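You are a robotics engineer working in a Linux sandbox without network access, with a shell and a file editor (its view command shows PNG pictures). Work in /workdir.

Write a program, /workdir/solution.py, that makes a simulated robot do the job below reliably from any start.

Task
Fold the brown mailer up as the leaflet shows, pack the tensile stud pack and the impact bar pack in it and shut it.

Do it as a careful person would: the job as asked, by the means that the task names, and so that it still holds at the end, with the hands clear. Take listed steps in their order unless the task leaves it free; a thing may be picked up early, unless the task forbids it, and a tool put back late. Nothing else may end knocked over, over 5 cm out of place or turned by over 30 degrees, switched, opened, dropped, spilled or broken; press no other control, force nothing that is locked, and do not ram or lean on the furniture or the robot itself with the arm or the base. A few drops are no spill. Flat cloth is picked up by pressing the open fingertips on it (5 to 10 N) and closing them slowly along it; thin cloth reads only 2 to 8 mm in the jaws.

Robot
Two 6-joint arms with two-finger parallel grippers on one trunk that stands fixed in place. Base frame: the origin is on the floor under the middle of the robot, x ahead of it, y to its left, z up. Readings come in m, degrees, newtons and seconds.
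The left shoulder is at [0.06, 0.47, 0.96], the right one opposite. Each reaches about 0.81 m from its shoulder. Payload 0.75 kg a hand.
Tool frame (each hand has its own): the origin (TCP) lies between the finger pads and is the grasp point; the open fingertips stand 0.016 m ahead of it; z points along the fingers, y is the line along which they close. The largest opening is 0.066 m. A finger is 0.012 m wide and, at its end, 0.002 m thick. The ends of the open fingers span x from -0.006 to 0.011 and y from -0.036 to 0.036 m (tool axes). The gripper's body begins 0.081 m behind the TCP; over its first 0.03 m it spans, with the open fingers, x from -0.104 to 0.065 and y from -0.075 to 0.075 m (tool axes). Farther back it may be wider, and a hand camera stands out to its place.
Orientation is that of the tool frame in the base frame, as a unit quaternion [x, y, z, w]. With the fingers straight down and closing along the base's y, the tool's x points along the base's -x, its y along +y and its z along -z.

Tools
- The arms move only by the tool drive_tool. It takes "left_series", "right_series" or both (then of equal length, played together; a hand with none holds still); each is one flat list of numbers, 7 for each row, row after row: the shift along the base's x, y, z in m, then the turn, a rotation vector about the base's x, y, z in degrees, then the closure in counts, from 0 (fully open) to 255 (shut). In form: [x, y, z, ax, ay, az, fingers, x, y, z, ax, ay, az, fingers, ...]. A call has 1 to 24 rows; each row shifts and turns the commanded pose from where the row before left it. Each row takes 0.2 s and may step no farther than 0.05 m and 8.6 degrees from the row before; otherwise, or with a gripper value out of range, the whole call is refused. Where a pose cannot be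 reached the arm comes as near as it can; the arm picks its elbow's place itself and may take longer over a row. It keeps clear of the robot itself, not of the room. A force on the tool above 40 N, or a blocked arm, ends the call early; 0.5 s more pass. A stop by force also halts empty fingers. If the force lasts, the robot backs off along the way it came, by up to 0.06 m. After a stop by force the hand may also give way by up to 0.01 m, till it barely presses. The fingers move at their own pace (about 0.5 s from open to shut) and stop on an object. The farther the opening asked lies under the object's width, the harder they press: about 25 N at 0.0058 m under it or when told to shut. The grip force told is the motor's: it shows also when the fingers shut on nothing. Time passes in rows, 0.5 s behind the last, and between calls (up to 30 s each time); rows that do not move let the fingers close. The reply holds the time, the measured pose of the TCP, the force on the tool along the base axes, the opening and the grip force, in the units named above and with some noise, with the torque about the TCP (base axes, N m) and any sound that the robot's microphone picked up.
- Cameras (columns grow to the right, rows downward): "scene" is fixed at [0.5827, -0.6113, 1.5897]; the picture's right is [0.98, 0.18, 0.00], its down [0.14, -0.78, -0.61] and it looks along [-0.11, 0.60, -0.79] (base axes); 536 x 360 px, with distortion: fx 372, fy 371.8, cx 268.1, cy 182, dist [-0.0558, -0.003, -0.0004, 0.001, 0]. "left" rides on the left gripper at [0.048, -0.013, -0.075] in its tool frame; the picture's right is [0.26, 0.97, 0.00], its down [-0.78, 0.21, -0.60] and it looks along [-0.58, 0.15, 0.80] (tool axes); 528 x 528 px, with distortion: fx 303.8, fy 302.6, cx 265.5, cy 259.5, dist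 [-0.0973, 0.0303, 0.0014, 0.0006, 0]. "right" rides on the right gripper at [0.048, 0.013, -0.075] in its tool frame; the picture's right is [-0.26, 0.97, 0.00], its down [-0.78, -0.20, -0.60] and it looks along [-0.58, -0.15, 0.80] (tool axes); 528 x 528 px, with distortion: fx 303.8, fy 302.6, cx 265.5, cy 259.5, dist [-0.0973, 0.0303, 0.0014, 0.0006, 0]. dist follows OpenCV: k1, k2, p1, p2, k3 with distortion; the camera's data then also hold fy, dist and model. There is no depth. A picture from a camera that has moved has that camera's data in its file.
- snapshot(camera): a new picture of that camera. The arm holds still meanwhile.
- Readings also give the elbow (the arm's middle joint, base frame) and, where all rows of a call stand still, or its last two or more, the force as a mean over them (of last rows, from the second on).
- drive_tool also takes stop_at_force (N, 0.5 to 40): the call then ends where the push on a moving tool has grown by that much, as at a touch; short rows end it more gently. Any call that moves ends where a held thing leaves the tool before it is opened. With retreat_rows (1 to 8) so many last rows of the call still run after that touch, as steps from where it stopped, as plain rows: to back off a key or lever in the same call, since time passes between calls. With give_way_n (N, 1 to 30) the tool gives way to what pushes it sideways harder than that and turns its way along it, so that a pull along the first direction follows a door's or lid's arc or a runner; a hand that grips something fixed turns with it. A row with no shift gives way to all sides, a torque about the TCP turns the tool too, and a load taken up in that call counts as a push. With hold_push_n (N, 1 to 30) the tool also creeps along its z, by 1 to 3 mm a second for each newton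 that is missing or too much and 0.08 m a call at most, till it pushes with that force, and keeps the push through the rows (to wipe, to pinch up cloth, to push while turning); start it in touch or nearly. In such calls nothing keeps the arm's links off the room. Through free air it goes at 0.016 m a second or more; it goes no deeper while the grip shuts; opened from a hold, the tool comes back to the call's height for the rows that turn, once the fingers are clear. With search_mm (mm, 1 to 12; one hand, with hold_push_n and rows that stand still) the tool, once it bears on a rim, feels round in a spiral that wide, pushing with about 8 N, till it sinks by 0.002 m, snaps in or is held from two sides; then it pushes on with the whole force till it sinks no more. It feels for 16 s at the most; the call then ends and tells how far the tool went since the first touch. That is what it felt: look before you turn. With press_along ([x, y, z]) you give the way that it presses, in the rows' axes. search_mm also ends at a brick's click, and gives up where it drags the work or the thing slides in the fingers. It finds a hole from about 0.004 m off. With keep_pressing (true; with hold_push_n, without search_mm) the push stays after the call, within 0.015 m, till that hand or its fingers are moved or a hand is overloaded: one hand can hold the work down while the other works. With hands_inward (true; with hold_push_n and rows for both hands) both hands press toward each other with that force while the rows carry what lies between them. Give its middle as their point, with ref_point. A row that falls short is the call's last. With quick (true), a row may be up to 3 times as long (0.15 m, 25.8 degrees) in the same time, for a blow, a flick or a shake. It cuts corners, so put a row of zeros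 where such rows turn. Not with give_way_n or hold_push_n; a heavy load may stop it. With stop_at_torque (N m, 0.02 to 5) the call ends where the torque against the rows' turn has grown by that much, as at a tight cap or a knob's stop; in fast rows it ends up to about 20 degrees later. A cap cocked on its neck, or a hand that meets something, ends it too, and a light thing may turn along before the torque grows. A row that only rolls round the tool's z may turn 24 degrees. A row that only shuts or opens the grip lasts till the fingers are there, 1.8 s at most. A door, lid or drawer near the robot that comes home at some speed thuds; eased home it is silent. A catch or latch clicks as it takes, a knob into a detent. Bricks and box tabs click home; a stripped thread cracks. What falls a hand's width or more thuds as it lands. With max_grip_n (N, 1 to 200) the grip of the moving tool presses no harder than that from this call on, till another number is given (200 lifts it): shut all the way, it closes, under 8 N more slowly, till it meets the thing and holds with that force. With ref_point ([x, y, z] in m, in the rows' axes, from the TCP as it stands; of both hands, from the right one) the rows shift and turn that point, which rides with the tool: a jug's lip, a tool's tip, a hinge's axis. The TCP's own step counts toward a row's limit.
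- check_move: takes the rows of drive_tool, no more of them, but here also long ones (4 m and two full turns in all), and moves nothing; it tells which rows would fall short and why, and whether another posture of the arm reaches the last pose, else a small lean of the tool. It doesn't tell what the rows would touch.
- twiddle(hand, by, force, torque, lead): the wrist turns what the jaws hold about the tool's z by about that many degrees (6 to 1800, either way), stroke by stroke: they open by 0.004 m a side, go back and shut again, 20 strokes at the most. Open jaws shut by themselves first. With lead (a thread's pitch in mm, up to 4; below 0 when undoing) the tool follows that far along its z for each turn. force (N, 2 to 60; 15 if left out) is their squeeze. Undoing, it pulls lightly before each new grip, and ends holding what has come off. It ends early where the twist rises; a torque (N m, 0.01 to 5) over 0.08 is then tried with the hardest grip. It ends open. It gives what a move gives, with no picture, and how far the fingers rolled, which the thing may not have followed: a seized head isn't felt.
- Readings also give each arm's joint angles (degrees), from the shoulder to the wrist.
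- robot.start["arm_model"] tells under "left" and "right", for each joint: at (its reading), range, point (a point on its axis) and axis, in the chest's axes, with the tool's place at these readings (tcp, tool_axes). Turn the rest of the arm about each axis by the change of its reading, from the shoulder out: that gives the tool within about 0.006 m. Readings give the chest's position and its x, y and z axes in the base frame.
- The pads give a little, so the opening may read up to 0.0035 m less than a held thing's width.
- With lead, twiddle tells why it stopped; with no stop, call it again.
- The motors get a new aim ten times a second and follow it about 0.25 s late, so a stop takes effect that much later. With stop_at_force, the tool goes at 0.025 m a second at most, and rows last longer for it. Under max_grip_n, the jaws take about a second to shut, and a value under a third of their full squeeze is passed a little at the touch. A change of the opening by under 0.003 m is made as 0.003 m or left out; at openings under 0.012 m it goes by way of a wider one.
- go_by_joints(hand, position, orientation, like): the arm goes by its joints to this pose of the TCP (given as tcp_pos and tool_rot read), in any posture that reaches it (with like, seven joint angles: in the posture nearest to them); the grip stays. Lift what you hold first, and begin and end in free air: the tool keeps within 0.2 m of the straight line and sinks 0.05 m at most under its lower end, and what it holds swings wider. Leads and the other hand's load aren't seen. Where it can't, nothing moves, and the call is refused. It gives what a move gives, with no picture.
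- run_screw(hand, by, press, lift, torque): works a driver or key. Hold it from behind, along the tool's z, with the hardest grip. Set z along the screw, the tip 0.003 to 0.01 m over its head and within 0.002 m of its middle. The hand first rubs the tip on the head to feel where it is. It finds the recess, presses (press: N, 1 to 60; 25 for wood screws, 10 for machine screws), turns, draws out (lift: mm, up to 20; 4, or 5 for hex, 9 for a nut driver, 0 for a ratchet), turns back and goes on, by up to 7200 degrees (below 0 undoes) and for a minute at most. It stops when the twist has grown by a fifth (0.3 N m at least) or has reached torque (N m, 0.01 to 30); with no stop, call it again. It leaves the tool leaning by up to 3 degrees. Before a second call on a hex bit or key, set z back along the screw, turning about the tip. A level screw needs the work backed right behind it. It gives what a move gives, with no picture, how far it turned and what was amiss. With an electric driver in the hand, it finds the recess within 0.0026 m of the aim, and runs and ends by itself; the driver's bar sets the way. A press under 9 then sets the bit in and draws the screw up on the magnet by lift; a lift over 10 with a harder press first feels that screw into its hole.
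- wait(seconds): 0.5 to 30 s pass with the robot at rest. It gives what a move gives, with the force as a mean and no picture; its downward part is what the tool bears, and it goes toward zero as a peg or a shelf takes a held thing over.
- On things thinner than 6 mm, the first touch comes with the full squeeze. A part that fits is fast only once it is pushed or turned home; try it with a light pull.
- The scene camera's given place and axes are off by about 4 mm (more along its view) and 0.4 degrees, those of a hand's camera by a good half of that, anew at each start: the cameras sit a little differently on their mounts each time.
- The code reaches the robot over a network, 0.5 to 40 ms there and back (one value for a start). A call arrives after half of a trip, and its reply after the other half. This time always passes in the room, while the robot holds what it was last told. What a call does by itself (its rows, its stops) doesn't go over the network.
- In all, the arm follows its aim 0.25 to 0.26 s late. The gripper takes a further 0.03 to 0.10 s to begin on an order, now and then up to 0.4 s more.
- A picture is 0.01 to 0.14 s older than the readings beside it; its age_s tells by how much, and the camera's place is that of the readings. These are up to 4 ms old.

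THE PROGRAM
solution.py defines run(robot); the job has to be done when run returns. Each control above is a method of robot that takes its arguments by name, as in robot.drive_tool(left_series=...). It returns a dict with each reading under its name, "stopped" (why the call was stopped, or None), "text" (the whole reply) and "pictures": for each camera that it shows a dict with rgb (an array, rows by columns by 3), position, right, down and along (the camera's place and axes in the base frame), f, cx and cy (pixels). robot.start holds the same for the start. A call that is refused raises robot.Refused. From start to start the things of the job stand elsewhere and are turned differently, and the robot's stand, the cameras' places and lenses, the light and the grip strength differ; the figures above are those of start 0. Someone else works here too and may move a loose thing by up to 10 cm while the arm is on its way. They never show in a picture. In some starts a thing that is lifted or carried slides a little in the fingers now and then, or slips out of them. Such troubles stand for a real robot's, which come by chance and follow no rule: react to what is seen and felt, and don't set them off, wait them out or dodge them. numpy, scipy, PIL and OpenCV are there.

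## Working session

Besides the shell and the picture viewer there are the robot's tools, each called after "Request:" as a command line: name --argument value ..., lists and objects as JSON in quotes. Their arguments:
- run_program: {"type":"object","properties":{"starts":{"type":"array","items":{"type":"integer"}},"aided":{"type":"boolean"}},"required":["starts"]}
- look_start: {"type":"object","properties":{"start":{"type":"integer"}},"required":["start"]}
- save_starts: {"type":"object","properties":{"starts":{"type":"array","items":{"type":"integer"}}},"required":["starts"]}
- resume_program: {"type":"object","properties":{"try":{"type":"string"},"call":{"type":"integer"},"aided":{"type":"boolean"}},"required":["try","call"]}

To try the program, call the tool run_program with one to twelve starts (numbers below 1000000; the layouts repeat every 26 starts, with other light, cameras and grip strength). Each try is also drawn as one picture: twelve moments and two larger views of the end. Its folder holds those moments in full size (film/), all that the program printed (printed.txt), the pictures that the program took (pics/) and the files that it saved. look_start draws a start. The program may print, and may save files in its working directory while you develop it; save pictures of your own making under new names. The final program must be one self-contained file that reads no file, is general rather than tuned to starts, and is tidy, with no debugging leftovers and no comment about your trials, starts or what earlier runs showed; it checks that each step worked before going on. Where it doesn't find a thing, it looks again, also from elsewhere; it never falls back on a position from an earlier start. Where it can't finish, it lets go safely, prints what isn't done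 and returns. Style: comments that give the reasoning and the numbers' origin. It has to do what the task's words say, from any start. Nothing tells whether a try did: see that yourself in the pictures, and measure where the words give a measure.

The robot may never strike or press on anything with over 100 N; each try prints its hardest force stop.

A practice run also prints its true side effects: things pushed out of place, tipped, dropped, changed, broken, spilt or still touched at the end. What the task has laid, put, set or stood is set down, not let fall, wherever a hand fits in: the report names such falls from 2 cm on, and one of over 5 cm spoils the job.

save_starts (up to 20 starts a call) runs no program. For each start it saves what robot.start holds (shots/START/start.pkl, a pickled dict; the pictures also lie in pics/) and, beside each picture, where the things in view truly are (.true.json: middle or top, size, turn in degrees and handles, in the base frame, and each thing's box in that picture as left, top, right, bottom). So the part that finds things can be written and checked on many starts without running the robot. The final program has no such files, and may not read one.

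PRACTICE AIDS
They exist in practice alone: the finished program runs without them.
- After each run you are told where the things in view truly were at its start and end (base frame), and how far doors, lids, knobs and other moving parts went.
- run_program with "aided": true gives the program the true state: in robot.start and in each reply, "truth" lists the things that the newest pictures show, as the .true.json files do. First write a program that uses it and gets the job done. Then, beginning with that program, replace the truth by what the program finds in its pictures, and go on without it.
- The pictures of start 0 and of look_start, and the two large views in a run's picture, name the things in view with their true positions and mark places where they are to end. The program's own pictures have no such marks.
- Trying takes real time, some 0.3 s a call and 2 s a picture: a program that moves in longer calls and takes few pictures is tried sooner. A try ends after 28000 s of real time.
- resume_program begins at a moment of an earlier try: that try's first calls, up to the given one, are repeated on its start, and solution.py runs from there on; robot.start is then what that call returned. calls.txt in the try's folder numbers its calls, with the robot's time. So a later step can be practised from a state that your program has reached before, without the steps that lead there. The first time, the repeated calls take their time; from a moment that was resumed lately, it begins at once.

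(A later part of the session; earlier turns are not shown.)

```bash
cd /workdir; cat dev/geo.py dev/bot.py
```

```text
import numpy as np, cv2, pickle, json, copy, time
from scipy.spatial.transform import Rotation as Rot
from scipy import ndimage
from scipy.optimize import least_squares
np.set_printoptions(precision=2, suppress=True, linewidth=200)
EX,EY,EZ=np.eye(3)
def unit(v):
    v=np.asarray(v,float); return v/np.linalg.norm(v)
def rv(R): return np.degrees(Rot.from_matrix(R).as_rotvec())
def rot(v): return Rot.from_rotvec(np.radians(v)).as_matrix()
def pose(R=np.eye(3),p=(0,0,0)):
    T=np.eye(4); T[:3,:3]=R; T[:3,3]=p; return T
def inv(T): return pose(T[:3,:3].T,-T[:3,:3].T@T[:3,3])
def ap(T,P): return np.asarray(P,float)@T[:3,:3].T+T[:3,3]
def about(p,v):
    R=rot(v); p=np.asarray(p,float); return pose(R,p-R@p)
def frame(z,y):
    z=unit(z); y=np.asarray(y,float); y=unit(y-z*(y@z)); return np.column_stack([np.cross(y,z),y,z])
DOWN=frame([0,0,-1],[0,1,0])

THICK=2.8
def mirror(half): return half+[(-x,y) for x,y in half[::-1]]
def build_panels():
    P={}
    def add(n,parent,hp,d,poly): P[n]=dict(parent=parent,at=np.array([*hp,0.]),axis=np.cross([*d,0.],EZ),out=np.array([*d,0.]),poly=np.array(poly,float))
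    add('base',None,(0,0),(1,0),mirror([(98.3,-61.5),(98.3,61.5)]))
    add('front','base',(0,-61.5),(0,-1),mirror([(95.3,-61.5),(95.3,-120.4),(10.5,-120.4),(9.1,-115.2),(5.3,-111.3)])+[(0,-110)][:0])
    add('back','base',(0,61.5),(0,1),mirror([(95.3,61.5),(95.3,120.6)]))
    add('lid','back',(0,120.6),(0,1),mirror([(87.3,120.6),(87.3,240.1)]))
    add('tuck','lid',(0,240.1),(0,1),mirror([(82.5,240.1),(82.5,270.6),(80.8,279),(76.1,286.2),(68.9,290.9),(60.5,292.6)]))
    for s,k in((-1,'L'),(1,'R')):
        f=lambda poly,t=1:[(s*x,t*y) for x,y in poly]
        ear=[(94.9,64.3),(149,64.3),(152.5,68),(152.5,102.5),(128,116.5),(94.9,118.7)]
        add('fear'+k,'front',(s*94.9,-90),(s,0),f(ear,-1))
        add('bear'+k,'back',(s*94.9,90),(s,0),f(ear))
        add('outer'+k,'base',(s*98.3,0),(s,0),f([(98.3,-63),(157.4,-63),(157.4,63),(98.3,63)]))
        add('top'+k,'outer'+k,(s*157.4,0),(s,0),f([(157.4,-59.7),(164.1,-59.7),(164.1,59.7),(157.4,59.7)]))
        add('inner'+k,'top'+k,(s*164.1,0),(s,0),f([(164.1,-59.7),(221.7,-56.5),(221.7,56.5),(164.1,59.7)]))
        add('wing'+k,'lid',(s*87,180),(s,0),f([(87,123),(100,125),(110,131.5),(120,142.5),(130,157.5),(137.2,173),(137.2,215.8),(87,233.7)]))
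    return P
PANELS=build_panels(); NAMES=list(PANELS); HINGES=NAMES[1:]
SLOTS=[np.array([(s*89.6,t*19.6),(s*93.7,t*19.6),(s*93.7,t*44.8),(s*89.6,t*44.8)]) for s in(-1,1) for t in(-1,1)]
def panel_poses(B,ang):
    T={'base':B}
    for n in HINGES:
        p=PANELS[n]; T[n]=T[p['parent']]@about(p['at'],p['axis']*ang.get(n,0.))
    return T
class Cam:
    def __init__(s,pic):
        s.rgb=pic['rgb']; s.size=s.rgb.shape[1::-1]; s.free=None; s.arms=(); R=np.column_stack([pic['right'],pic['down'],pic['along']]); U,_,V=np.linalg.svd(R)
        s.T0=pose(U@V,np.array(pic['position'])*1000); s.T=s.T0.copy()
        s.K=np.array([[pic['f'],0,pic['cx']],[0,pic.get('fy',pic['f']),pic['cy']],[0,0,1.]]); s.dist=np.array(pic.get('dist',np.zeros(5)),float)
    def px(s,P):
        Q=ap(inv(s.T),P); z=np.maximum(Q[...,2],1e-3); x=Q[...,0]/z; y=Q[...,1]/z; r=x*x+y*y; k1,k2,p1,p2,k3=s.dist
        r=np.minimum(r,2.5); g=1+k1*r+k2*r*r+k3*r**3
        return np.stack([s.K[0,0]*(x*g+2*p1*x*y+p2*(r+2*x*x))+s.K[0,2],s.K[1,1]*(y*g+p1*(r+2*y*y)+2*p2*x*y)+s.K[1,2]],-1)
def samp(im,uv): return cv2.remap(im,uv[...,0].astype(np.float32),uv[...,1].astype(np.float32),cv2.INTER_LINEAR,borderMode=cv2.BORDER_REPLICATE)
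class Chain:
    def __init__(s,m,chest=(0,0,960.)):
        j=[0,1,3,4,5,6]; s.at=np.array(m['at'])[j]; s.lim=np.array(m['range'])[j]
        s.pt=np.array(m['point'])[j]*1000+chest; s.ax=np.array([unit(m['axis'][k]) for k in j])
        U,_,V=np.linalg.svd(np.array(m['tool_axes']).T); s.T0=pose(U@V,np.array(m['tcp'])*1000+chest)
    def moved(s,X):
        c=copy.copy(s); c.pt=ap(X,s.pt); c.ax=s.ax@X[:3,:3].T; c.T0=X@s.T0; return c
    def fk(s,q,full=False):
        T=np.eye(4); pts=[]; axs=[]
        for p,a,d in zip(s.pt,s.ax,q-s.at):
            pts.append(ap(T,p)); axs.append(T[:3,:3]@a); T=T@about(p,a*d)
        return (T@s.T0,np.array(pts),np.array(axs)) if full else T@s.T0
    def jac(s,q):
        T,p,a=s.fk(q,True); return T,np.vstack([np.cross(a,T[:3,3]-p).T*np.pi/180,a.T])
    def ik(s,T,q):
        q=np.array(q,float)
        for _ in range(60):
            A,J=s.jac(q); e=np.r_[(T-A)[:3,3],rv(T[:3,:3]@A[:3,:3].T)]
            if abs(e).max()<1e-3: break
            d=np.linalg.solve(J.T@J+1e-4*np.eye(6),J.T@e); q+=d/max(1,abs(d).max()/15)
        return q,abs(e).max()
    def grav(s,q):
        T,p,a=s.fk(q,True); u=unit(p[2]-p[1])
        L=[(p[1]+226*u-24*np.cross(a[1],u),.8,1),(p[2]+(p[4]-p[2])*.49,1.11,2),(ap(T,[0,0,-106]),1.12,5)]
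        return sum(np.einsum('ij,ij->i',np.cross(c-p,-EZ*9.81e-3*m),a)*(np.arange(6)<=last) for c,m,last in L)
HANDS=('left','right'); JI=[0,1,3,4,5,6]
SHORT={'front wall':'front','back wall':'back','lid':'lid','tuck flap':'tuck'}
for s_,k_ in(('left','L'),('right','R')):
    SHORT.update({s_+' front ear':'fear'+k_,s_+' back ear':'bear'+k_,s_+' outer wall':'outer'+k_,s_+' wall top':'top'+k_,s_+' inner wall':'inner'+k_,s_+' lid wing':'wing'+k_})
TIP=np.array([4.5,0,16.]); DELTA=np.array([.2,.85,.55,.25,.15,.4])
KP=np.array([1.45,4.6,4.3,.5,1.25,.2])
SH={'left':np.array([60,470,960.]),'right':np.array([60,-470,960.])}
LOGF=open('log.txt','w')
def log(*a): print(*a,file=LOGF,flush=True)
def interp(A,B,u): return pose(rot(rv(B[:3,:3]@A[:3,:3].T)*u)@A[:3,:3],A[:3,3]+u*(B-A)[:3,3])
def at(p,z,y,tip=TIP):
    R=frame(z,y); return pose(R,np.asarray(p,float)-R@tip)
def dirn(az,el):
    a,e=np.radians([az,el]); return np.array([np.cos(a)*np.cos(e),np.sin(a)*np.cos(e),-np.sin(e)])
def cnt(w): return float(np.clip(255*(1-w/66),0,255))
def hor(az): return dirn(az,0)
SAG=np.array([0,.118,.132,.36,.36,0]); F0=np.array([.305,.219,.391,.111,.096,.324]); F1=np.array([0,.4,.11,.3,.26,0])
class Stop(Exception): pass
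class Saver(pickle.Pickler):
    def persistent_id(s,o): return o.__name__ if isinstance(o,type) and o.__name__ in('Arm','Chain','Cam','Pack','Mailer','Shape','Label') else None
    def reducer_override(s,o): return (object.__new__,(type(o),),{k:v for k,v in vars(o).items() if k not in('soft','M')}) if type(o).__name__ in('Arm','Chain','Cam','Pack','Mailer','Shape','Label') else NotImplemented
class Loader(pickle.Unpickler):
    def persistent_load(s,n): return globals()[n]
def dump(o,f):
    with open(f,'wb') as F: Saver(F).dump(o)
def load(f): return Loader(open(f,'rb')).load()
class Arm:
    pt=TIP; pinching=lost=False
    def __init__(s,h,st):
        s.h=h; s.ch=s.told=Chain(st['arm_model'][h]); s.off=np.zeros(6); s.s=np.zeros(6); s.read(st)
        s.cmd=s.Tr.copy(); s.qd=s.q.copy(); s.qc=s.q.copy(); s.g=0; s.lens=Cam(st['pictures'][h]); s.lens.rgb=None; s.HE=inv(s.Tr)@s.lens.T0
        s.x=np.c_[np.zeros(6),np.ones(6)]; s.P=np.tile(np.diag([.2**2,.25**2]),(6,1,1)); s.f=np.zeros(3); s.qh=s.q.copy(); s.run=np.zeros(6); s.way=0.; s.fr=F0
    def read(s,r):
        h=s.h; s.Tr=pose(Rot.from_quat(r[h+'_tool_rot']).as_matrix(),np.array(r[h+'_tcp_pos'])*1000)
        q=np.array(r[h+'_joint angles'])[JI]; A,J=s.told.jac(q); W=np.array([10,10,10,15,15,15.])
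        e=np.r_[(s.Tr-A)[:3,3],rv(s.Tr[:3,:3]@A[:3,:3].T)]*W; J=J*W[:,None]
        s.q=q+np.linalg.solve(J.T@J+900*np.eye(6),J.T@e); s.F=np.array(r[h+'_contact_force']); s.w=r[h+'_grip_width']*1000
    @property
    def T(s): return s.ch.fk(s.q+s.off)
    @property
    def width(s): return 66*(1-s.g/255)
    @property
    def goal(s): return s.ch.fk(s.qd+s.off)
    @property
    def force(s):
        T,p,a=s.ch.fk(s.q+s.off,True); J=np.cross(a,ap(T,s.pt)-p)/1000; W=1/(KP*np.array([.15,.5,.4,.3,.25,.3]))
        return s.f+np.linalg.lstsq(J*W[:,None],KP*(s.qd-s.q)*W,rcond=None)[0]
    def row(s,T):
        q,e=s.ch.ik(T,s.qd+s.off); q=q-s.off
        if e>.5 or (q<s.ch.lim[:,0]+1).any() or (q>s.ch.lim[:,1]-1).any(): raise RuntimeError(f'{s.h} unreachable {T[:3,3]} {q} {e}')
        return s.rowq(q)
    def rowq(s,q):
        d=q-s.qh; mv=abs(d)>[.03,.03,.04,.1,.1,.2]; sg=np.where(mv,np.sign(d),s.s)
        s.run=np.where(sg==s.s,s.run,0)+abs(d)*mv; s.s=sg; s.qh=np.where(mv,q,s.qh); s.way+=abs(q-s.qd)[:5].max(); s.qd=q; return s.send()
    def lead(s):
        T,p,a=s.ch.fk(s.qd+s.off,True); push=np.einsum('ij,j->i',np.cross(a,ap(T,s.pt)-p),s.f)/1000/KP
        sag=-SAG*s.ch.grav(s.qd+s.off); s.fr=s.s*(F0+F1*abs(sag+push*SAG*KP)); return sag+s.x[:,0]+s.fr*s.x[:,1]+push
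    def send(s):
        s.qc=s.qd+s.lead(); C=s.told.fk(s.qc); r=[*((C-s.cmd)[:3,3]/1000),*rv(C[:3,:3]@s.cmd[:3,:3].T),s.g]; s.cmd=C; return r
    def learn(s):
        A,G=s.T,s.goal; e=np.linalg.norm(ap(A,TIP)-ap(G,TIP)); er=np.linalg.norm(rv(A[:3,:3]@G[:3,:3].T))
        if e>6 or er>2.5: log('  off aim',s.h,round(e,1),round(er,1))
        if e>14 or s.lost: s.qh=s.q.copy(); s.run*=0; return
        s.P[:,0,0]+=min(s.way,60)*.0005+.0002; s.way=0.
        for j in np.where(s.run>.3)[0]:
            H=np.array([1,s.fr[j]]); K=s.P[j]@H/(H@s.P[j]@H+[.09,.1,.15,.2,.17,.22][j]**2); s.x[j]+=K*np.clip(s.qd[j]-s.q[j],-.8,.8); s.P[j]-=np.outer(K,H@s.P[j])
        s.qh=s.q.copy(); s.run*=0
class Bot:
    holder=None; things={}; clicks=0; pressed=False; busy=()
    def __init__(s,robot):
        s.r=robot; s.truth={}; s.true={}; s.ang=dict.fromkeys(HINGES,0.); s.n=0; s.scene=np.eye(4); s.latched=set(); s.packs=[]; s.packed=[]
        s.A={h:Arm(h,robot.start) for h in HANDS}; s.L,s.R=s.A['left'],s.A['right']; s.take(robot.start,0)
    def take(s,r,n=1):
        s.n+=n
        if 'left_tcp_pos' in r:
            for a in s.A.values(): a.read(r)
        s.fresh=[]
        for t in r.get('truth',[]):
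            s.truth[t['name']]=t; k=SHORT.get(t['name'][13:])
            if k: s.true[k]=t['now']; s.fresh.append(k)
        odd=[l for l in r['text'].split('\n') if not any(k in l for k in('stops so far','time:','_tcp_pos','_tool_rot','_contact_force','_mean force','_ft_torque','_grip_','_joint angles','_elbow','joints allow','chest ','taken'))]
        s.clicks+=sum(l.count('click') for l in r['text'].split('\n') if l.startswith('heard')); s.time=r.get('time',getattr(s,'time',0))
        if odd and n: log('  ODD',s.n,odd)
        return r
    def mark(s,name):
        dump({k:v for k,v in vars(s).items() if k!='r'},f'state_{s.n}.pkl'); log('MARK',name,'call',s.n,'t',round(s.time))
    @staticmethod
    def restore(robot,run,call):
        b=Bot.__new__(Bot); vars(b).update(load(f'/workdir/runs/{run}/state_{call}.pkl')); b.r=robot; b.take(robot.start,0); return b
    def B(s):
        m=s.truth['brown mailer']; return pose(rot([0,0,m['yaw']]),(m['centre'][0]*1000,m['centre'][1]*1000,741.4))
    def eye(s,h,T,w=66):
        """the hand's camera with the tool at T"""
        a=s.A[h]; o=s.A[OTHER[h]]; cam=copy.copy(a.lens); cam.T=T@a.HE; cam.free=finger_mask(cam,a.HE,w); cam.arms=swept(o,[(o.T,o.w)]); return cam
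    def snap(s,c):
        pic=s.take(s.r.snapshot(camera=c))['pictures'][c]
        if c in s.A: a=s.A[c]; cam=s.eye(c,a.T,a.w); cam.q=a.q.copy(); cam.rgb=pic['rgb']
        else: cam=Cam(pic); cam.T=s.scene@cam.T; cam.arms=np.vstack([swept(a,[(a.T,a.w)]) for a in s.A.values()])
        cam.name=c; return cam
    def drive(s,rows,**kw):
        A=np.array(list(rows.values()),float); k=np.maximum(np.linalg.norm(A[...,:3],axis=2)/.049,np.linalg.norm(A[...,3:6],axis=2)/8.5).max(0).astype(int)+1
        A[...,:6]/=k[:,None]; rows=dict(zip(rows,np.repeat(A,k,1))); n=k.sum()
        for i in range(0,n,24):
            r=s.take(s.r.drive_tool(**{h+'_series':[float(x) for row in rr[i:i+24] for x in row] for h,rr in rows.items()},**kw))
            if 'out of reach' in r['text'] and not r['stopped']:
                for h in rows: a=s.A[h]; a.qd=a.q.copy(); a.qh=a.q.copy(); a.run*=0; a.cmd=a.told.fk(a.q+a.lead()); a.lost=True
                raise Stop()
            if r['stopped']:
                log('STOP',s.n,r['stopped'])
                if 'held thing' in r['stopped']:
                    for h in rows: a=s.A[h]; a.qd=a.q.copy(); a.qh=a.q.copy(); a.run*=0; a.send(); a.lost=True
                    return r
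                for a in s.A.values(): a.cmd=a.Tr.copy(); a.qd=a.q.copy(); a.qh=a.q.copy(); a.f=np.zeros(3); a.run*=0; a.lost=True
                raise Stop()
        return r
    def go(s,left=None,right=None,v=150.,w=30.,hold=0,g={},free=True,**kw):
        P={h:[t if isinstance(t,tuple) else (t,None,None) for t in (T if isinstance(T,list) else [T])] for h,T in(('left',left),('right',right)) if T is not None}
        m=max(len(p) for p in P.values()); P={h:p+[p[-1]]*(m-len(p)) for h,p in P.items()}; rows={h:[] for h in P}
        for h in P: s.A[h].g=g.get(h,s.A[h].g)
        for k in range(m):
            S={h:s.A[h].goal for h in P}
            n=max(1,*[int(np.ceil(max(np.linalg.norm(ap(P[h][k][0],TIP)-ap(S[h],TIP))/v,np.linalg.norm(rv(P[h][k][0][:3,:3]@S[h][:3,:3].T))/w)*5-1e-6)) for h in P])
            for h in P:
                a=s.A[h]; T,f,wd=P[h][k]; f0,g0=a.f,a.g; E=pose(p=a.pt)
                for u in (np.arange(n)+1)/n:
                    if f is not None: a.f=f0+u*(s.B0[:3,:3]@np.array(f,float)-f0)
                    if wd is not None: a.g=g0+u*(cnt(wd)-g0)
                    rows[h].append(a.row(interp(S[h]@E,T@E,u)@inv(E)))
                    if s.holder and s.holder[0] not in P:
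                        o=s.A[s.holder[0]]; o.f=-EZ*s.holder[1]-.7*a.f*[1,1,0]; rows.setdefault(o.h,[]).append(o.send())
        for h in rows: rows[h]+=[[0]*6+[s.A[h].g]]*hold
        r=s.drive(rows,**kw)
        if free:
            for h in P: s.A[h].learn()
        return r
    def settle(s,*hands,tol=1.2,n=3):
        for _ in range(n):
            H=[h for h in hands if np.linalg.norm(ap(s.A[h].T,TIP)-ap(s.A[h].goal,TIP))>tol]
            if not H: break
            s.drive({h:[s.A[h].rowq(s.A[h].qd)] for h in H})
            for h in H: a=s.A[h]; a.run+=.3*(a.run>0); a.learn()
    def sync(s,h):
        a=s.A[h]; T=pose(p=[0,0,15])@a.Tr; s.take(s.r.go_by_joints(hand=h,position=[float(x) for x in T[:3,3]/1000],orientation=[float(x) for x in Rot.from_matrix(T[:3,:3]).as_quat()],like=[float(x) for x in np.insert(a.q,2,0)]))
        a.cmd=T; a.qd=a.q.copy(); a.qh=a.q.copy(); a.lost=False
    def grip(s,h,g,n=3,**kw):
        s.A[h].g=g; return s.drive({h:[[0]*6+[g]]*n},**kw)
    def tip(s,h,tip=None): return ap(inv(s.B0)@s.A[h].T,s.A[h].pt if tip is None else tip)
    def say(s,tag,*names,hands=HANDS):
        m=s.truth.get('brown mailer',dict(centre=s.B0[:3,3]/1000,yaw=0,tilt=0)); d=ap(inv(s.B0),np.array(m['centre'])*1000)
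        log(s.n,tag,*[f'{h[0]} tip {s.tip(h).round(1)} err {(s.tip(h)-ap(inv(s.B0)@s.A[h].goal,s.A[h].pt)).round(1)} P {(s.B0[:3,:3].T@s.A[h].force).round(1)}' for h in hands],'raw',*[round(np.linalg.norm(a.F)) for a in s.A.values()],'box',d.round(0),m['yaw'],m['tilt'],*[f"{n}={s.true.get(n)}{'' if n in s.fresh else '?'}" for n in names])
PARK={'left':pose(DOWN,[330,300,1020]),'right':pose(DOWN,[330,-300,1020])}
```

```bash
cd /workdir; cat dev/plan2.py dev/stage.py
```

```text
def spin(axis,deg):
    K=np.cross(np.eye(3),axis); t=np.radians(deg)[...,None,None]; return np.eye(3)+np.sin(t)*K+(1-np.cos(t))*(K@K)
def arc(c,r,th,out,up=EZ,off=0.):
    t=np.radians(th); e=np.cos(t)*out+np.sin(t)*up; n=np.sin(t)*out-np.cos(t)*up; return np.asarray(c,float)+r*e+off*n
def place(x,y,yaw): return pose(rot([0,0,yaw]),[x,y,741.4])
class Reach:
    def __init__(s,ch):
        T,p,a=ch.fk(np.zeros(6),True); s.ch=ch; s.S=p[1]; s.a=a; s.R0=T[:3,:3]; s.w=ap(inv(T),p[4]); s.er=np.cross(a[1],EZ)
        s.L=np.linalg.norm([p[2]-p[1],p[4]-p[2]],axis=1); s.p0=[np.arctan2(-d[2],d@s.er) for d in(p[2]-p[1],p[4]-p[2])]
        s.E=np.column_stack([a[3],a[4],np.cross(a[3],a[4])])
    def __call__(s,T):
        W=T[:,:3,:3]@s.w+T[:,:3,3]; d=W-s.S; x,y=d@s.er,d@s.a[1]; az=np.degrees(np.arctan2(y,x)); r=np.hypot(x,y); D=np.hypot(r,d[:,2]); l1,l2=s.L
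        pit=np.arctan2(-d[:,2],r); p1=pit-np.arccos(np.clip((D*D+l1*l1-l2*l2)/(2*D*l1),-1,1)); p2=pit+np.arccos(np.clip((D*D+l2*l2-l1*l1)/(2*D*l2),-1,1))
        q2=np.degrees(p1-s.p0[0]); q23=np.degrees(p2-s.p0[1]); A=spin(EZ,az); M=s.E.T@np.swapaxes(A@spin(s.a[1],q23),1,2)@T[:,:3,:3]@s.R0.T@s.E
        q=np.column_stack([az*s.a[0][2],q2,q23-q2,*np.degrees([np.arctan2(M[:,1,0],-M[:,2,0]),np.arccos(np.clip(M[:,0,0],-1,1)),np.arctan2(M[:,0,1],M[:,0,2])])])
        elbow=s.S+l1*(np.cos(p1)[:,None]*(A@s.er)-np.sin(p1)[:,None]*EZ)
        return q,W,elbow,l1+l2-D
FINGER=np.array([(4.5,1.5,12,4),(4.5,4,-2,9),(2,9,-22,15),(-12,13,-46,15),(12,13,-46,15),(0,13,-66,20)],float)
BODY=np.array([(0,y,-88,24) for y in(-56,-20,20,56)]+[(48,0,-77,22),(-45,0,-108,30),(-78,0,-108,30),(0,0,-120,34),(0,0,-160,36),(0,0,-200,36)],float)
FOREARM=np.array([.17,.34,.5,.67,.84,1]); RAD=np.r_[FINGER[:,3],FINGER[:,3],BODY[:,3],[32]*6]; NF=2*len(FINGER)
BOXES=np.array([(0,0,-87.5,25,75,12.5),(45,0,-77,20,28,15),(-64.5,0,-110,39.5,28,29.5),(0,0,-165,32,36,65)],np.float32)
CORNERS=np.array([(x,y,16.) for x in(0,9.5) for y in(-2,2)])
def balls(a,T,w):
    q,W,E,slack=Reach(a.ch)(T); F=FINGER[:,:3]+[0,w/2,0]; C=np.vstack([F,F*[1,-1,1],BODY[:,:3]])
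    return np.concatenate([C@np.swapaxes(T[:,:3,:3],1,2)+T[:,None,:3,3],W[:,None]+(E-W)[:,None]*FOREARM[:,None]],1),q,slack
def gap_box(P,T,half,rad=RAD):
    d=abs((P-T[:3,3])@T[:3,:3])-half; return np.linalg.norm(np.maximum(d,0),axis=-1)+np.minimum(d.max(-1),0)-rad
def hand_gaps(T,w,P):
    """least distances of the points P from the fingers and from the gripper's body, for each pose"""
    if not len(P): return np.full((2,len(T)),99.)
    P=P[np.linalg.norm(P-T[:,:3,3].mean(0),axis=1)<290]
    if not len(P): return np.full((2,len(T)),99.)
    R=T[:,:3,:3].astype(np.float32); P=(P-T[0,:3,3]).astype(np.float32); o=np.einsum('ni,nij->jn',T[:,:3,3]-T[0,:3,3],T[:,:3,:3]).astype(np.float32)
    x,y,z=[R[:,:,k]@P.T-o[k][:,None] for k in range(3)]; y=abs(y); t=y-np.float32(w/2); a=16-z; f=np.maximum(-t,-a)
    for g in((t-2-.39*a)/1.073,(x-10-.27*a)/1.036,(-x-.5-.42*a)/1.085,np.maximum(t,abs(x))-27,a-97): np.maximum(f,g,out=f)
    body=np.min([np.maximum(np.maximum(abs(x-c[0])-c[3],y-c[4]),abs(z-c[2])-c[5]).min(1) for c in BOXES],0)
    return np.array([f.min(1),body])
def panel_points(poly,step=7.,grid=16.):
    P=[a+(b-a)*u for a,b in zip(poly,np.roll(poly,-1,0)) for u in np.arange(0,1,1/np.ceil(np.linalg.norm(b-a)/step))]; lo,hi=poly.min(0),poly.max(0)
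    P+=[(x,y) for x in np.arange(lo[0]+grid/2,hi[0],grid) for y in np.arange(lo[1]+grid/2,hi[1],grid) if cv2.pointPolygonTest(poly.astype(np.float32),(x,y),True)>4]
    return np.c_[P,np.zeros(len(P))]
CLOUD={n:panel_points(p['poly']) for n,p in PANELS.items()}
def card(B,ang,names=HINGES):
    T=panel_poses(np.eye(4),ang); P=np.vstack([np.zeros((0,3))]+[ap(T[n],CLOUD[n]) for n in names]); return ap(B,P[P[:,2]>4])
PLATE=(pose(p=[30,0,800]),np.array([150,600,30.]))
EASY=dict(mount=30,elbow=10,reach=30,limit=12,wrist=20,plate=25,table=15,things=25,hands=35,body=25,finger=9,touch=12)
def penalty(m): return sum(10*(np.maximum(1-v/EASY[k],0))**2+100*(v<0) for k,v in m.items())
def margins(b,h,T,w,cloud,touch=(),avoid=None,keep=None,things=None):
    a=b.A[h]; P,q,slack=balls(a,T,w); lim=a.ch.lim; qq=q-a.off
    m=dict(mount=(np.linalg.norm(P[:,:-3,:2]-SH[h][:2],axis=2)-RAD[:-3]).min(1)-80,elbow=160-q[:,2],reach=slack-12,limit=np.minimum(qq-lim[:,0],lim[:,1]-qq).min(1)-2,wrist=q[:,4]-10,plate=gap_box(P,*PLATE).min(1)-3,table=(P[:,NF:,2]-RAD[NF:]).min(1)-b.B0[2,3])
    things=(standing(b)+lying(b) if b.things else ()) if things is None else things
    if things: m['things']=np.min([gap_box(P,*t).min(1) for t in things],0)
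    k=np.arange(len(T))
    def prune(n):
        nonlocal k,m,P
        if keep is not None and len(k)>n: i=np.argsort(penalty(m)+keep[k])[:n]; k=k[i]; P=P[i]; m={n_:v[i] for n_,v in m.items()}
    prune(1500)
    if avoid is None: o=b.A[OTHER[h]]; avoid=swept(o,[(o.goal,o.width)])
    if len(avoid):
        Q=P.reshape(-1,3); d=np.sqrt(np.maximum((Q*Q).sum(1)[:,None]+(avoid[:,:3]**2).sum(1)-2*Q@avoid[:,:3].T,0))-avoid[:,3]; m['hands']=(d.min(1).reshape(len(P),-1)-RAD).min(1)
    prune(900); f,body=hand_gaps(T[k],w,cloud)-1.4; ft,bt=hand_gaps(T[k],w,touch)-1.4
    m.update(finger=f,body=np.minimum(body,bt)-2,touch=ft+12)
    return m,q[k],k
OTHER=dict(left='right',right='left')
def swept(a,poses):
    S=np.vstack([np.c_[balls(a,T[None],w)[0][0],RAD] for T,w in poses]); return S[np.unique(np.round(S/[14,14,14,6]),axis=0,return_index=True)[1]]
def all_orientations(top=72,step=9,roll=15):
    R=[]
    for l in range(0,top+1,step):
        n=max(1,round(360*np.sin(np.radians(l))/step))
        for az in np.arange(n)*360/n: R.append(rot(hor(az+90)*l)@spin(EZ,np.arange(0,360,roll))@DOWN)
    return np.concatenate(R)
ANY=all_orientations()
def tilted(out,lean,side,flip): return rot(np.cross(EZ,out)*lean)@rot(out*side)@frame(-EZ,out*flip)
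class At:
    """one waypoint with its choice of tool orientations, in the box frame"""
    def __init__(s,p,R=ANY,w=0.,pt=TIP,n=None,cost=0.,ang={},touch=(),skip=(),back=0.,f=(0,0,0),things=None,B=None):
        s.R=R=np.asarray(R); s.w=w; s.ang=ang; s.touch=touch; s.skip=skip; s.f=np.asarray(f,float); s.things=things; s.cost=cost+np.zeros(len(R)); s.pt=np.broadcast_to(np.asarray(pt,float),(len(R),3))
        s.p=np.asarray(p,float)-back*R[:,:,2]
        if n is not None: s.p=s.p-np.outer((np.einsum('nij,kj,i->nk',R,CORNERS-TIP,n)).max(1),n)
        s.T=np.tile(np.eye(4),(len(R),1,1)); s.T[:,:3,:3]=R; s.T[:,:3,3]=s.p-np.einsum('nij,nj->ni',R,s.pt); s.B=B
class Way:
    """the chosen pose of a waypoint"""
    @property
    def T(s): return (s.b.B0 if s.B is None else s.B)@s.local
    def __init__(s,b,at,i): s.b=b; s.B=at.B; s.local=at.T[i]; s.R=at.R[i]; s.p=at.p[i]; s.pt=at.pt[i]; s.w=at.w; s.f=at.f; s.ang=at.ang; s.i=i
def plan(b,h,S,tag='',avoid=None,extra=(),turn=30.,stiff=1.,strict=True,same=False):
    """the chain of orientations through the waypoints S that keeps best clear and turns least"""
    def scene(s):
        B=b.B0 if s.B is None else s.B; ang={**b.ang,**s.ang}; names=[n for n in HINGES if n not in s.touch and n not in s.skip]
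        M=b.B0 if B is I4 else B; return B,np.vstack([card(M,ang,names),*extra]),card(M,ang,s.touch)
    C=[scene(s) for s in S]; L=[]; picks=[]
    if same:
        bound=sum(penalty(margins(b,h,B@s.T,s.w,(),(),(),None,s.things)[0])+s.cost for s,(B,_,_) in zip(S,C)); order=np.argsort(bound); total=np.inf
        for k in np.array_split(order,len(order)//400+1):
            if bound[k[0]]>=min(total,150) and picks: break
            M=[margins(b,h,B@s.T[k],s.w,cloud,touch,avoid,None,s.things) for s,(B,cloud,touch) in zip(S,C)]; c=sum(penalty(m)+s.cost[k] for s,(m,_,_) in zip(S,M))+sum(200*(abs(u[1]-v[1]).max(1)>60) for u,v in zip(M,M[1:])); i=c.argmin()
            if c[i]<total: total=c[i]; picks=[(k[i],q[i],{n:v[i] for n,v in m.items()}) for m,q,_ in M]
    else:
        for s,(B,cloud,touch) in zip(S,C):
            m,q,k=margins(b,h,B@s.T,s.w,cloud,touch,avoid,s.cost,s.things); c=penalty(m)+s.cost[k]; R=s.R[k].reshape(-1,9); prev=None
            if L:
                c0,q0,R0=L[-1][:3]; d=np.degrees(np.arccos(np.clip((R@R0.T-1)/2,-1,1))); dq=np.max([abs(q[:,j,None]-q0[:,j]) for j in(3,5)],0)
                t=c0+200*(dq>60)+stiff*(d/12)**2+(dq/40)**2+200*(d>turn); prev=t.argmin(1); c=c+t.min(1)
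            L.append((c,q,R,prev,k,m))
        i=L[-1][0].argmin(); total=L[-1][0][i]
        for c,q,R,prev,k,m in L[::-1]:
            picks.insert(0,(k[i],q[i],{n:v[i] for n,v in m.items()})); i=i if prev is None else prev[i]
    out=[]; low={}
    for s,(B,_,_),(i,q,m) in zip(S,C,picks):
        out.append(Way(b,s,i)); out[-1].q=q; out[-1].low={n:round(v) for n,v in m.items() if v<EASY[n]*.6}
        for n,v in m.items(): low[n]=min(low.get(n,99),v)
    b.last=total; b.low={k:round(v) for k,v in low.items() if v<EASY[k]*.6}
    if tag: log('plan',tag,h,round(total),b.low)
    if strict and total>=100+10*len(S): raise Stop()
    return out
def travel(b,h,T,w=None,v=55.,extra=()):
    if b.A[h].lost: b.sync(h)
    a=b.A[h]; rc=Reach(a.ch); q0=a.qd+a.off; q1=a.ch.ik(T,rc(T[None])[0][0])[0]; cloud=np.vstack([card(b.B0,b.ang),*extra]); w0=a.width; w=w0 if w is None else w; best=None
    def lifted(T,z,pull):
        p=T[:3,3]; return rc(pose(T[:3,:3],p+[0,0,z]+pull*unit((SH[h]-p)*[1,1,0]))[None])[0][0]
    for cost,z,pull in((0,0,0),(1,60,0),(2,60,80),(2.5,130,40),(3,130,140),(4,200,120),(4.5,60,200),(5,260,200)):
        K=[q0,q1] if z==0 else [q0,lifted(a.goal,z,pull),lifted(T,z,pull),q1]; Q=[]
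        for qa,qb in zip(K,K[1:]):
            n=int((abs(qb-qa)*[1.9,1.9,1.5,1.2,1.2,1]).max()/(v/5)*1.3)+1; Q+=list(qa+(qb-qa)*((np.arange(n)+1)/n)[:,None])
        m,*_=margins(b,h,np.array([a.ch.fk(q) for q in Q]),max(w,w0),cloud); m['body']=np.minimum(m['body'],m.pop('finger')); c=penalty(m).max()+cost
        if not best or c<best[0]: best=(c,Q,m)
        if best[0]<=cost+.5: break
    if best[0]>8: log('travel',h,{k:round(x.min()) for k,x in best[2].items() if x.min()<EASY[k]*.6})
    a.g=cnt(w); rows=[]
    Q=[q0]+best[1]
    for q in Q[1:-1]+[Q[-2]+(Q[-1]-Q[-2])*u for u in(.55,.85,1)]:
        q=q-a.off; A,C=a.ch.fk(a.qd),a.ch.fk(q); n=int(max(np.linalg.norm((A-C)[:3,3])/40,np.linalg.norm(rv(A[:3,:3].T@C[:3,:3]))/7))+1; qa=a.qd
        rows+=[a.rowq(qa+(q-qa)*(k+1)/n) for k in range(n)]
    b.drive({h:rows}); a.learn()
def over(v,lo,hi): return np.maximum(np.maximum(lo-v,v-hi),0)
STAGE=dict(via=lambda x,y,a:(over(x,260,395)/10)**2+(over(y,10,200)/10)**2,
    loosen=lambda x,y,a:0*x,
    back=lambda x,y,a:(over(x,240,385)/10)**2+(over(y,10,235)/10)**2+(over(a,-66,-8)/3)**2,
    front=lambda x,y,a:(over(x,335,390)/8)**2+(over(y,10,210)/12)**2+(over(a,-66,-46)/3)**2+(over(x+y+3*a,0,344)/15)**2,
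    sides=lambda x,y,a:(over(x,345,385)/10)**2+(over(y,25,120)/10)**2+(over(a,-94,-85)/2)**2,
    close=lambda x,y,a:(over(x,365,385)/12)**2+(over(y,35,62)/10)**2+(over(a,-88,-80)/3)**2)
def pose_row(T): return V(*T[:2,3],yaw_of(T))[None]
def footprint(ang):
    T=panel_poses(I4,ang); P=np.vstack([ap(T[n],panel_points(PANELS[n]['poly'],18.,999.)) for n in NAMES]); return P[P[:,2]<25]*[1,1,0]
def laid(X,P):
    c,s=np.cos(np.radians(X[:,2:])),np.sin(np.radians(X[:,2:])); return np.stack([X[:,:1]+c*P[:,0]-s*P[:,1],X[:,1:2]+s*P[:,0]+c*P[:,1],0*c*P[:,0]+750],-1)
def board_gap(b,X,P): Q=laid(X,P); return np.min([gap_box(Q,T,h+EZ*20,0).min(1) for T,h in lying(b)],0)
def plate_gap(X,wall):
    P=np.vstack([card(I4,{wall:t},[wall[0]+'earL']) for t in range(30,150,6)]); P=P[P[:,2]>27]; return laid(X,P[cv2.convexHull(P[:,:2].astype(np.float32),returnPoints=False)[:,0]])[...,0].min(1)-180
def pose_cost(b,X,stage):
    """how badly the mailer lies at X (rows of x, y, yaw) for a stage"""
    on_mat=lambda *P:ap(inv(b.mat),laid(X,V(*P)))[...,:2]; c=STAGE[stage](*X.T)
    c=c+(over(on_mat((98,-61),(-98,-61))[...,1].min(1),-265,999)/15)**2+(over(on_mat((60,0),(-60,0))[...,1].min(1),-215,999)/10)**2+(over(abs(on_mat((0,0))[:,0]).max(1),0,160)/25)**2
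    rim=lambda *P:(abs(abs(on_mat(*P)).max(2)-193)<11).sum(1)*1.5
    if stage=='loosen':
        P=[(x,-120) for x in(75,40,-40,-75)]; Q=laid(X,V(*P)); c=(np.minimum((over(on_mat(*P)[...,1],-999,-221)/3)**2,7)+(over(Q[...,0]-.3*np.maximum(Q[...,1],0),205,999)/5)**2).min(1)+pose_cost(b,X,'back')
    elif stage=='back': c=c+(over(on_mat((-112,225))[:,0,1],-999,118)/5)**2+(over(plate_gap(X,'back'),-8,999)/10)**2
    else: c=c+(over(on_mat((-137,140),(137,140))[...,1].max(1),-999,215 if stage=='front' else 170)/10)**2
    if stage=='front': c=c+(over(plate_gap(X,'front'),8,999)/2)**2+(over(board_gap(b,X,V((80,-135))),25,999)/8)**2
    if stage=='sides': c=c+rim((222,0),(-222,0))+(over(board_gap(b,X,V((235,0))),30,999)/10)**2
    return c
LOW,STEP,SIZE=V(235,5,-98),V(10,10,4),(18,24,23)
def choose_pose(b,stages):
    """where the mailer should lie for the first of these stages (and the later ones, if that costs little), and the way there"""
    X0=V(*b.B0[:2,3],yaw_of(b.B0)); P=footprint(b.ang); X=LOW+STEP*np.indices(SIZE).reshape(3,-1).T; gap0=board_gap(b,X0[None],P)[0]
    gap=np.concatenate([board_gap(b,x,P) for x in np.array_split(X,20)]); least=min(gap0-1.5,10)
    cost=lambda X:pose_cost(b,X,stages[0])+sum(np.minimum(pose_cost(b,X,s),3)*.6 for s in stages[1:])
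    far=lambda A,B:np.linalg.norm((A-B)*[1,1,2.5],axis=-1); c=cost(X)+(over(gap,20,999)/8)**2+100*(gap<5)+2+far(X,X0)/150; stay=cost(X0[None])[0]+(over(gap0,12,999)/8)**2*(b.ang['back']>60)
    def clear(A,B):
        Q=A+(B-A)*np.linspace(.1,1,10)[:,None,None]; return ndimage.map_coordinates(gap.reshape(SIZE),np.moveaxis((Q-LOW)/STEP,-1,0),order=1,mode='nearest').min(0)>=least
    M=X[clear(X0,X)&(pose_cost(b,X,'via')<2)]
    for i in np.argsort(c)[:300]:
        if c[i]>=stay: break
        if clear(X0,X[i][None])[0]: return [place(*X[i])]
        via=M[clear(M,X[i])]
        if len(via): return [place(*via[(far(via,X0)+far(via,X[i])).argmin()]),place(*X[i])]
    return []
```

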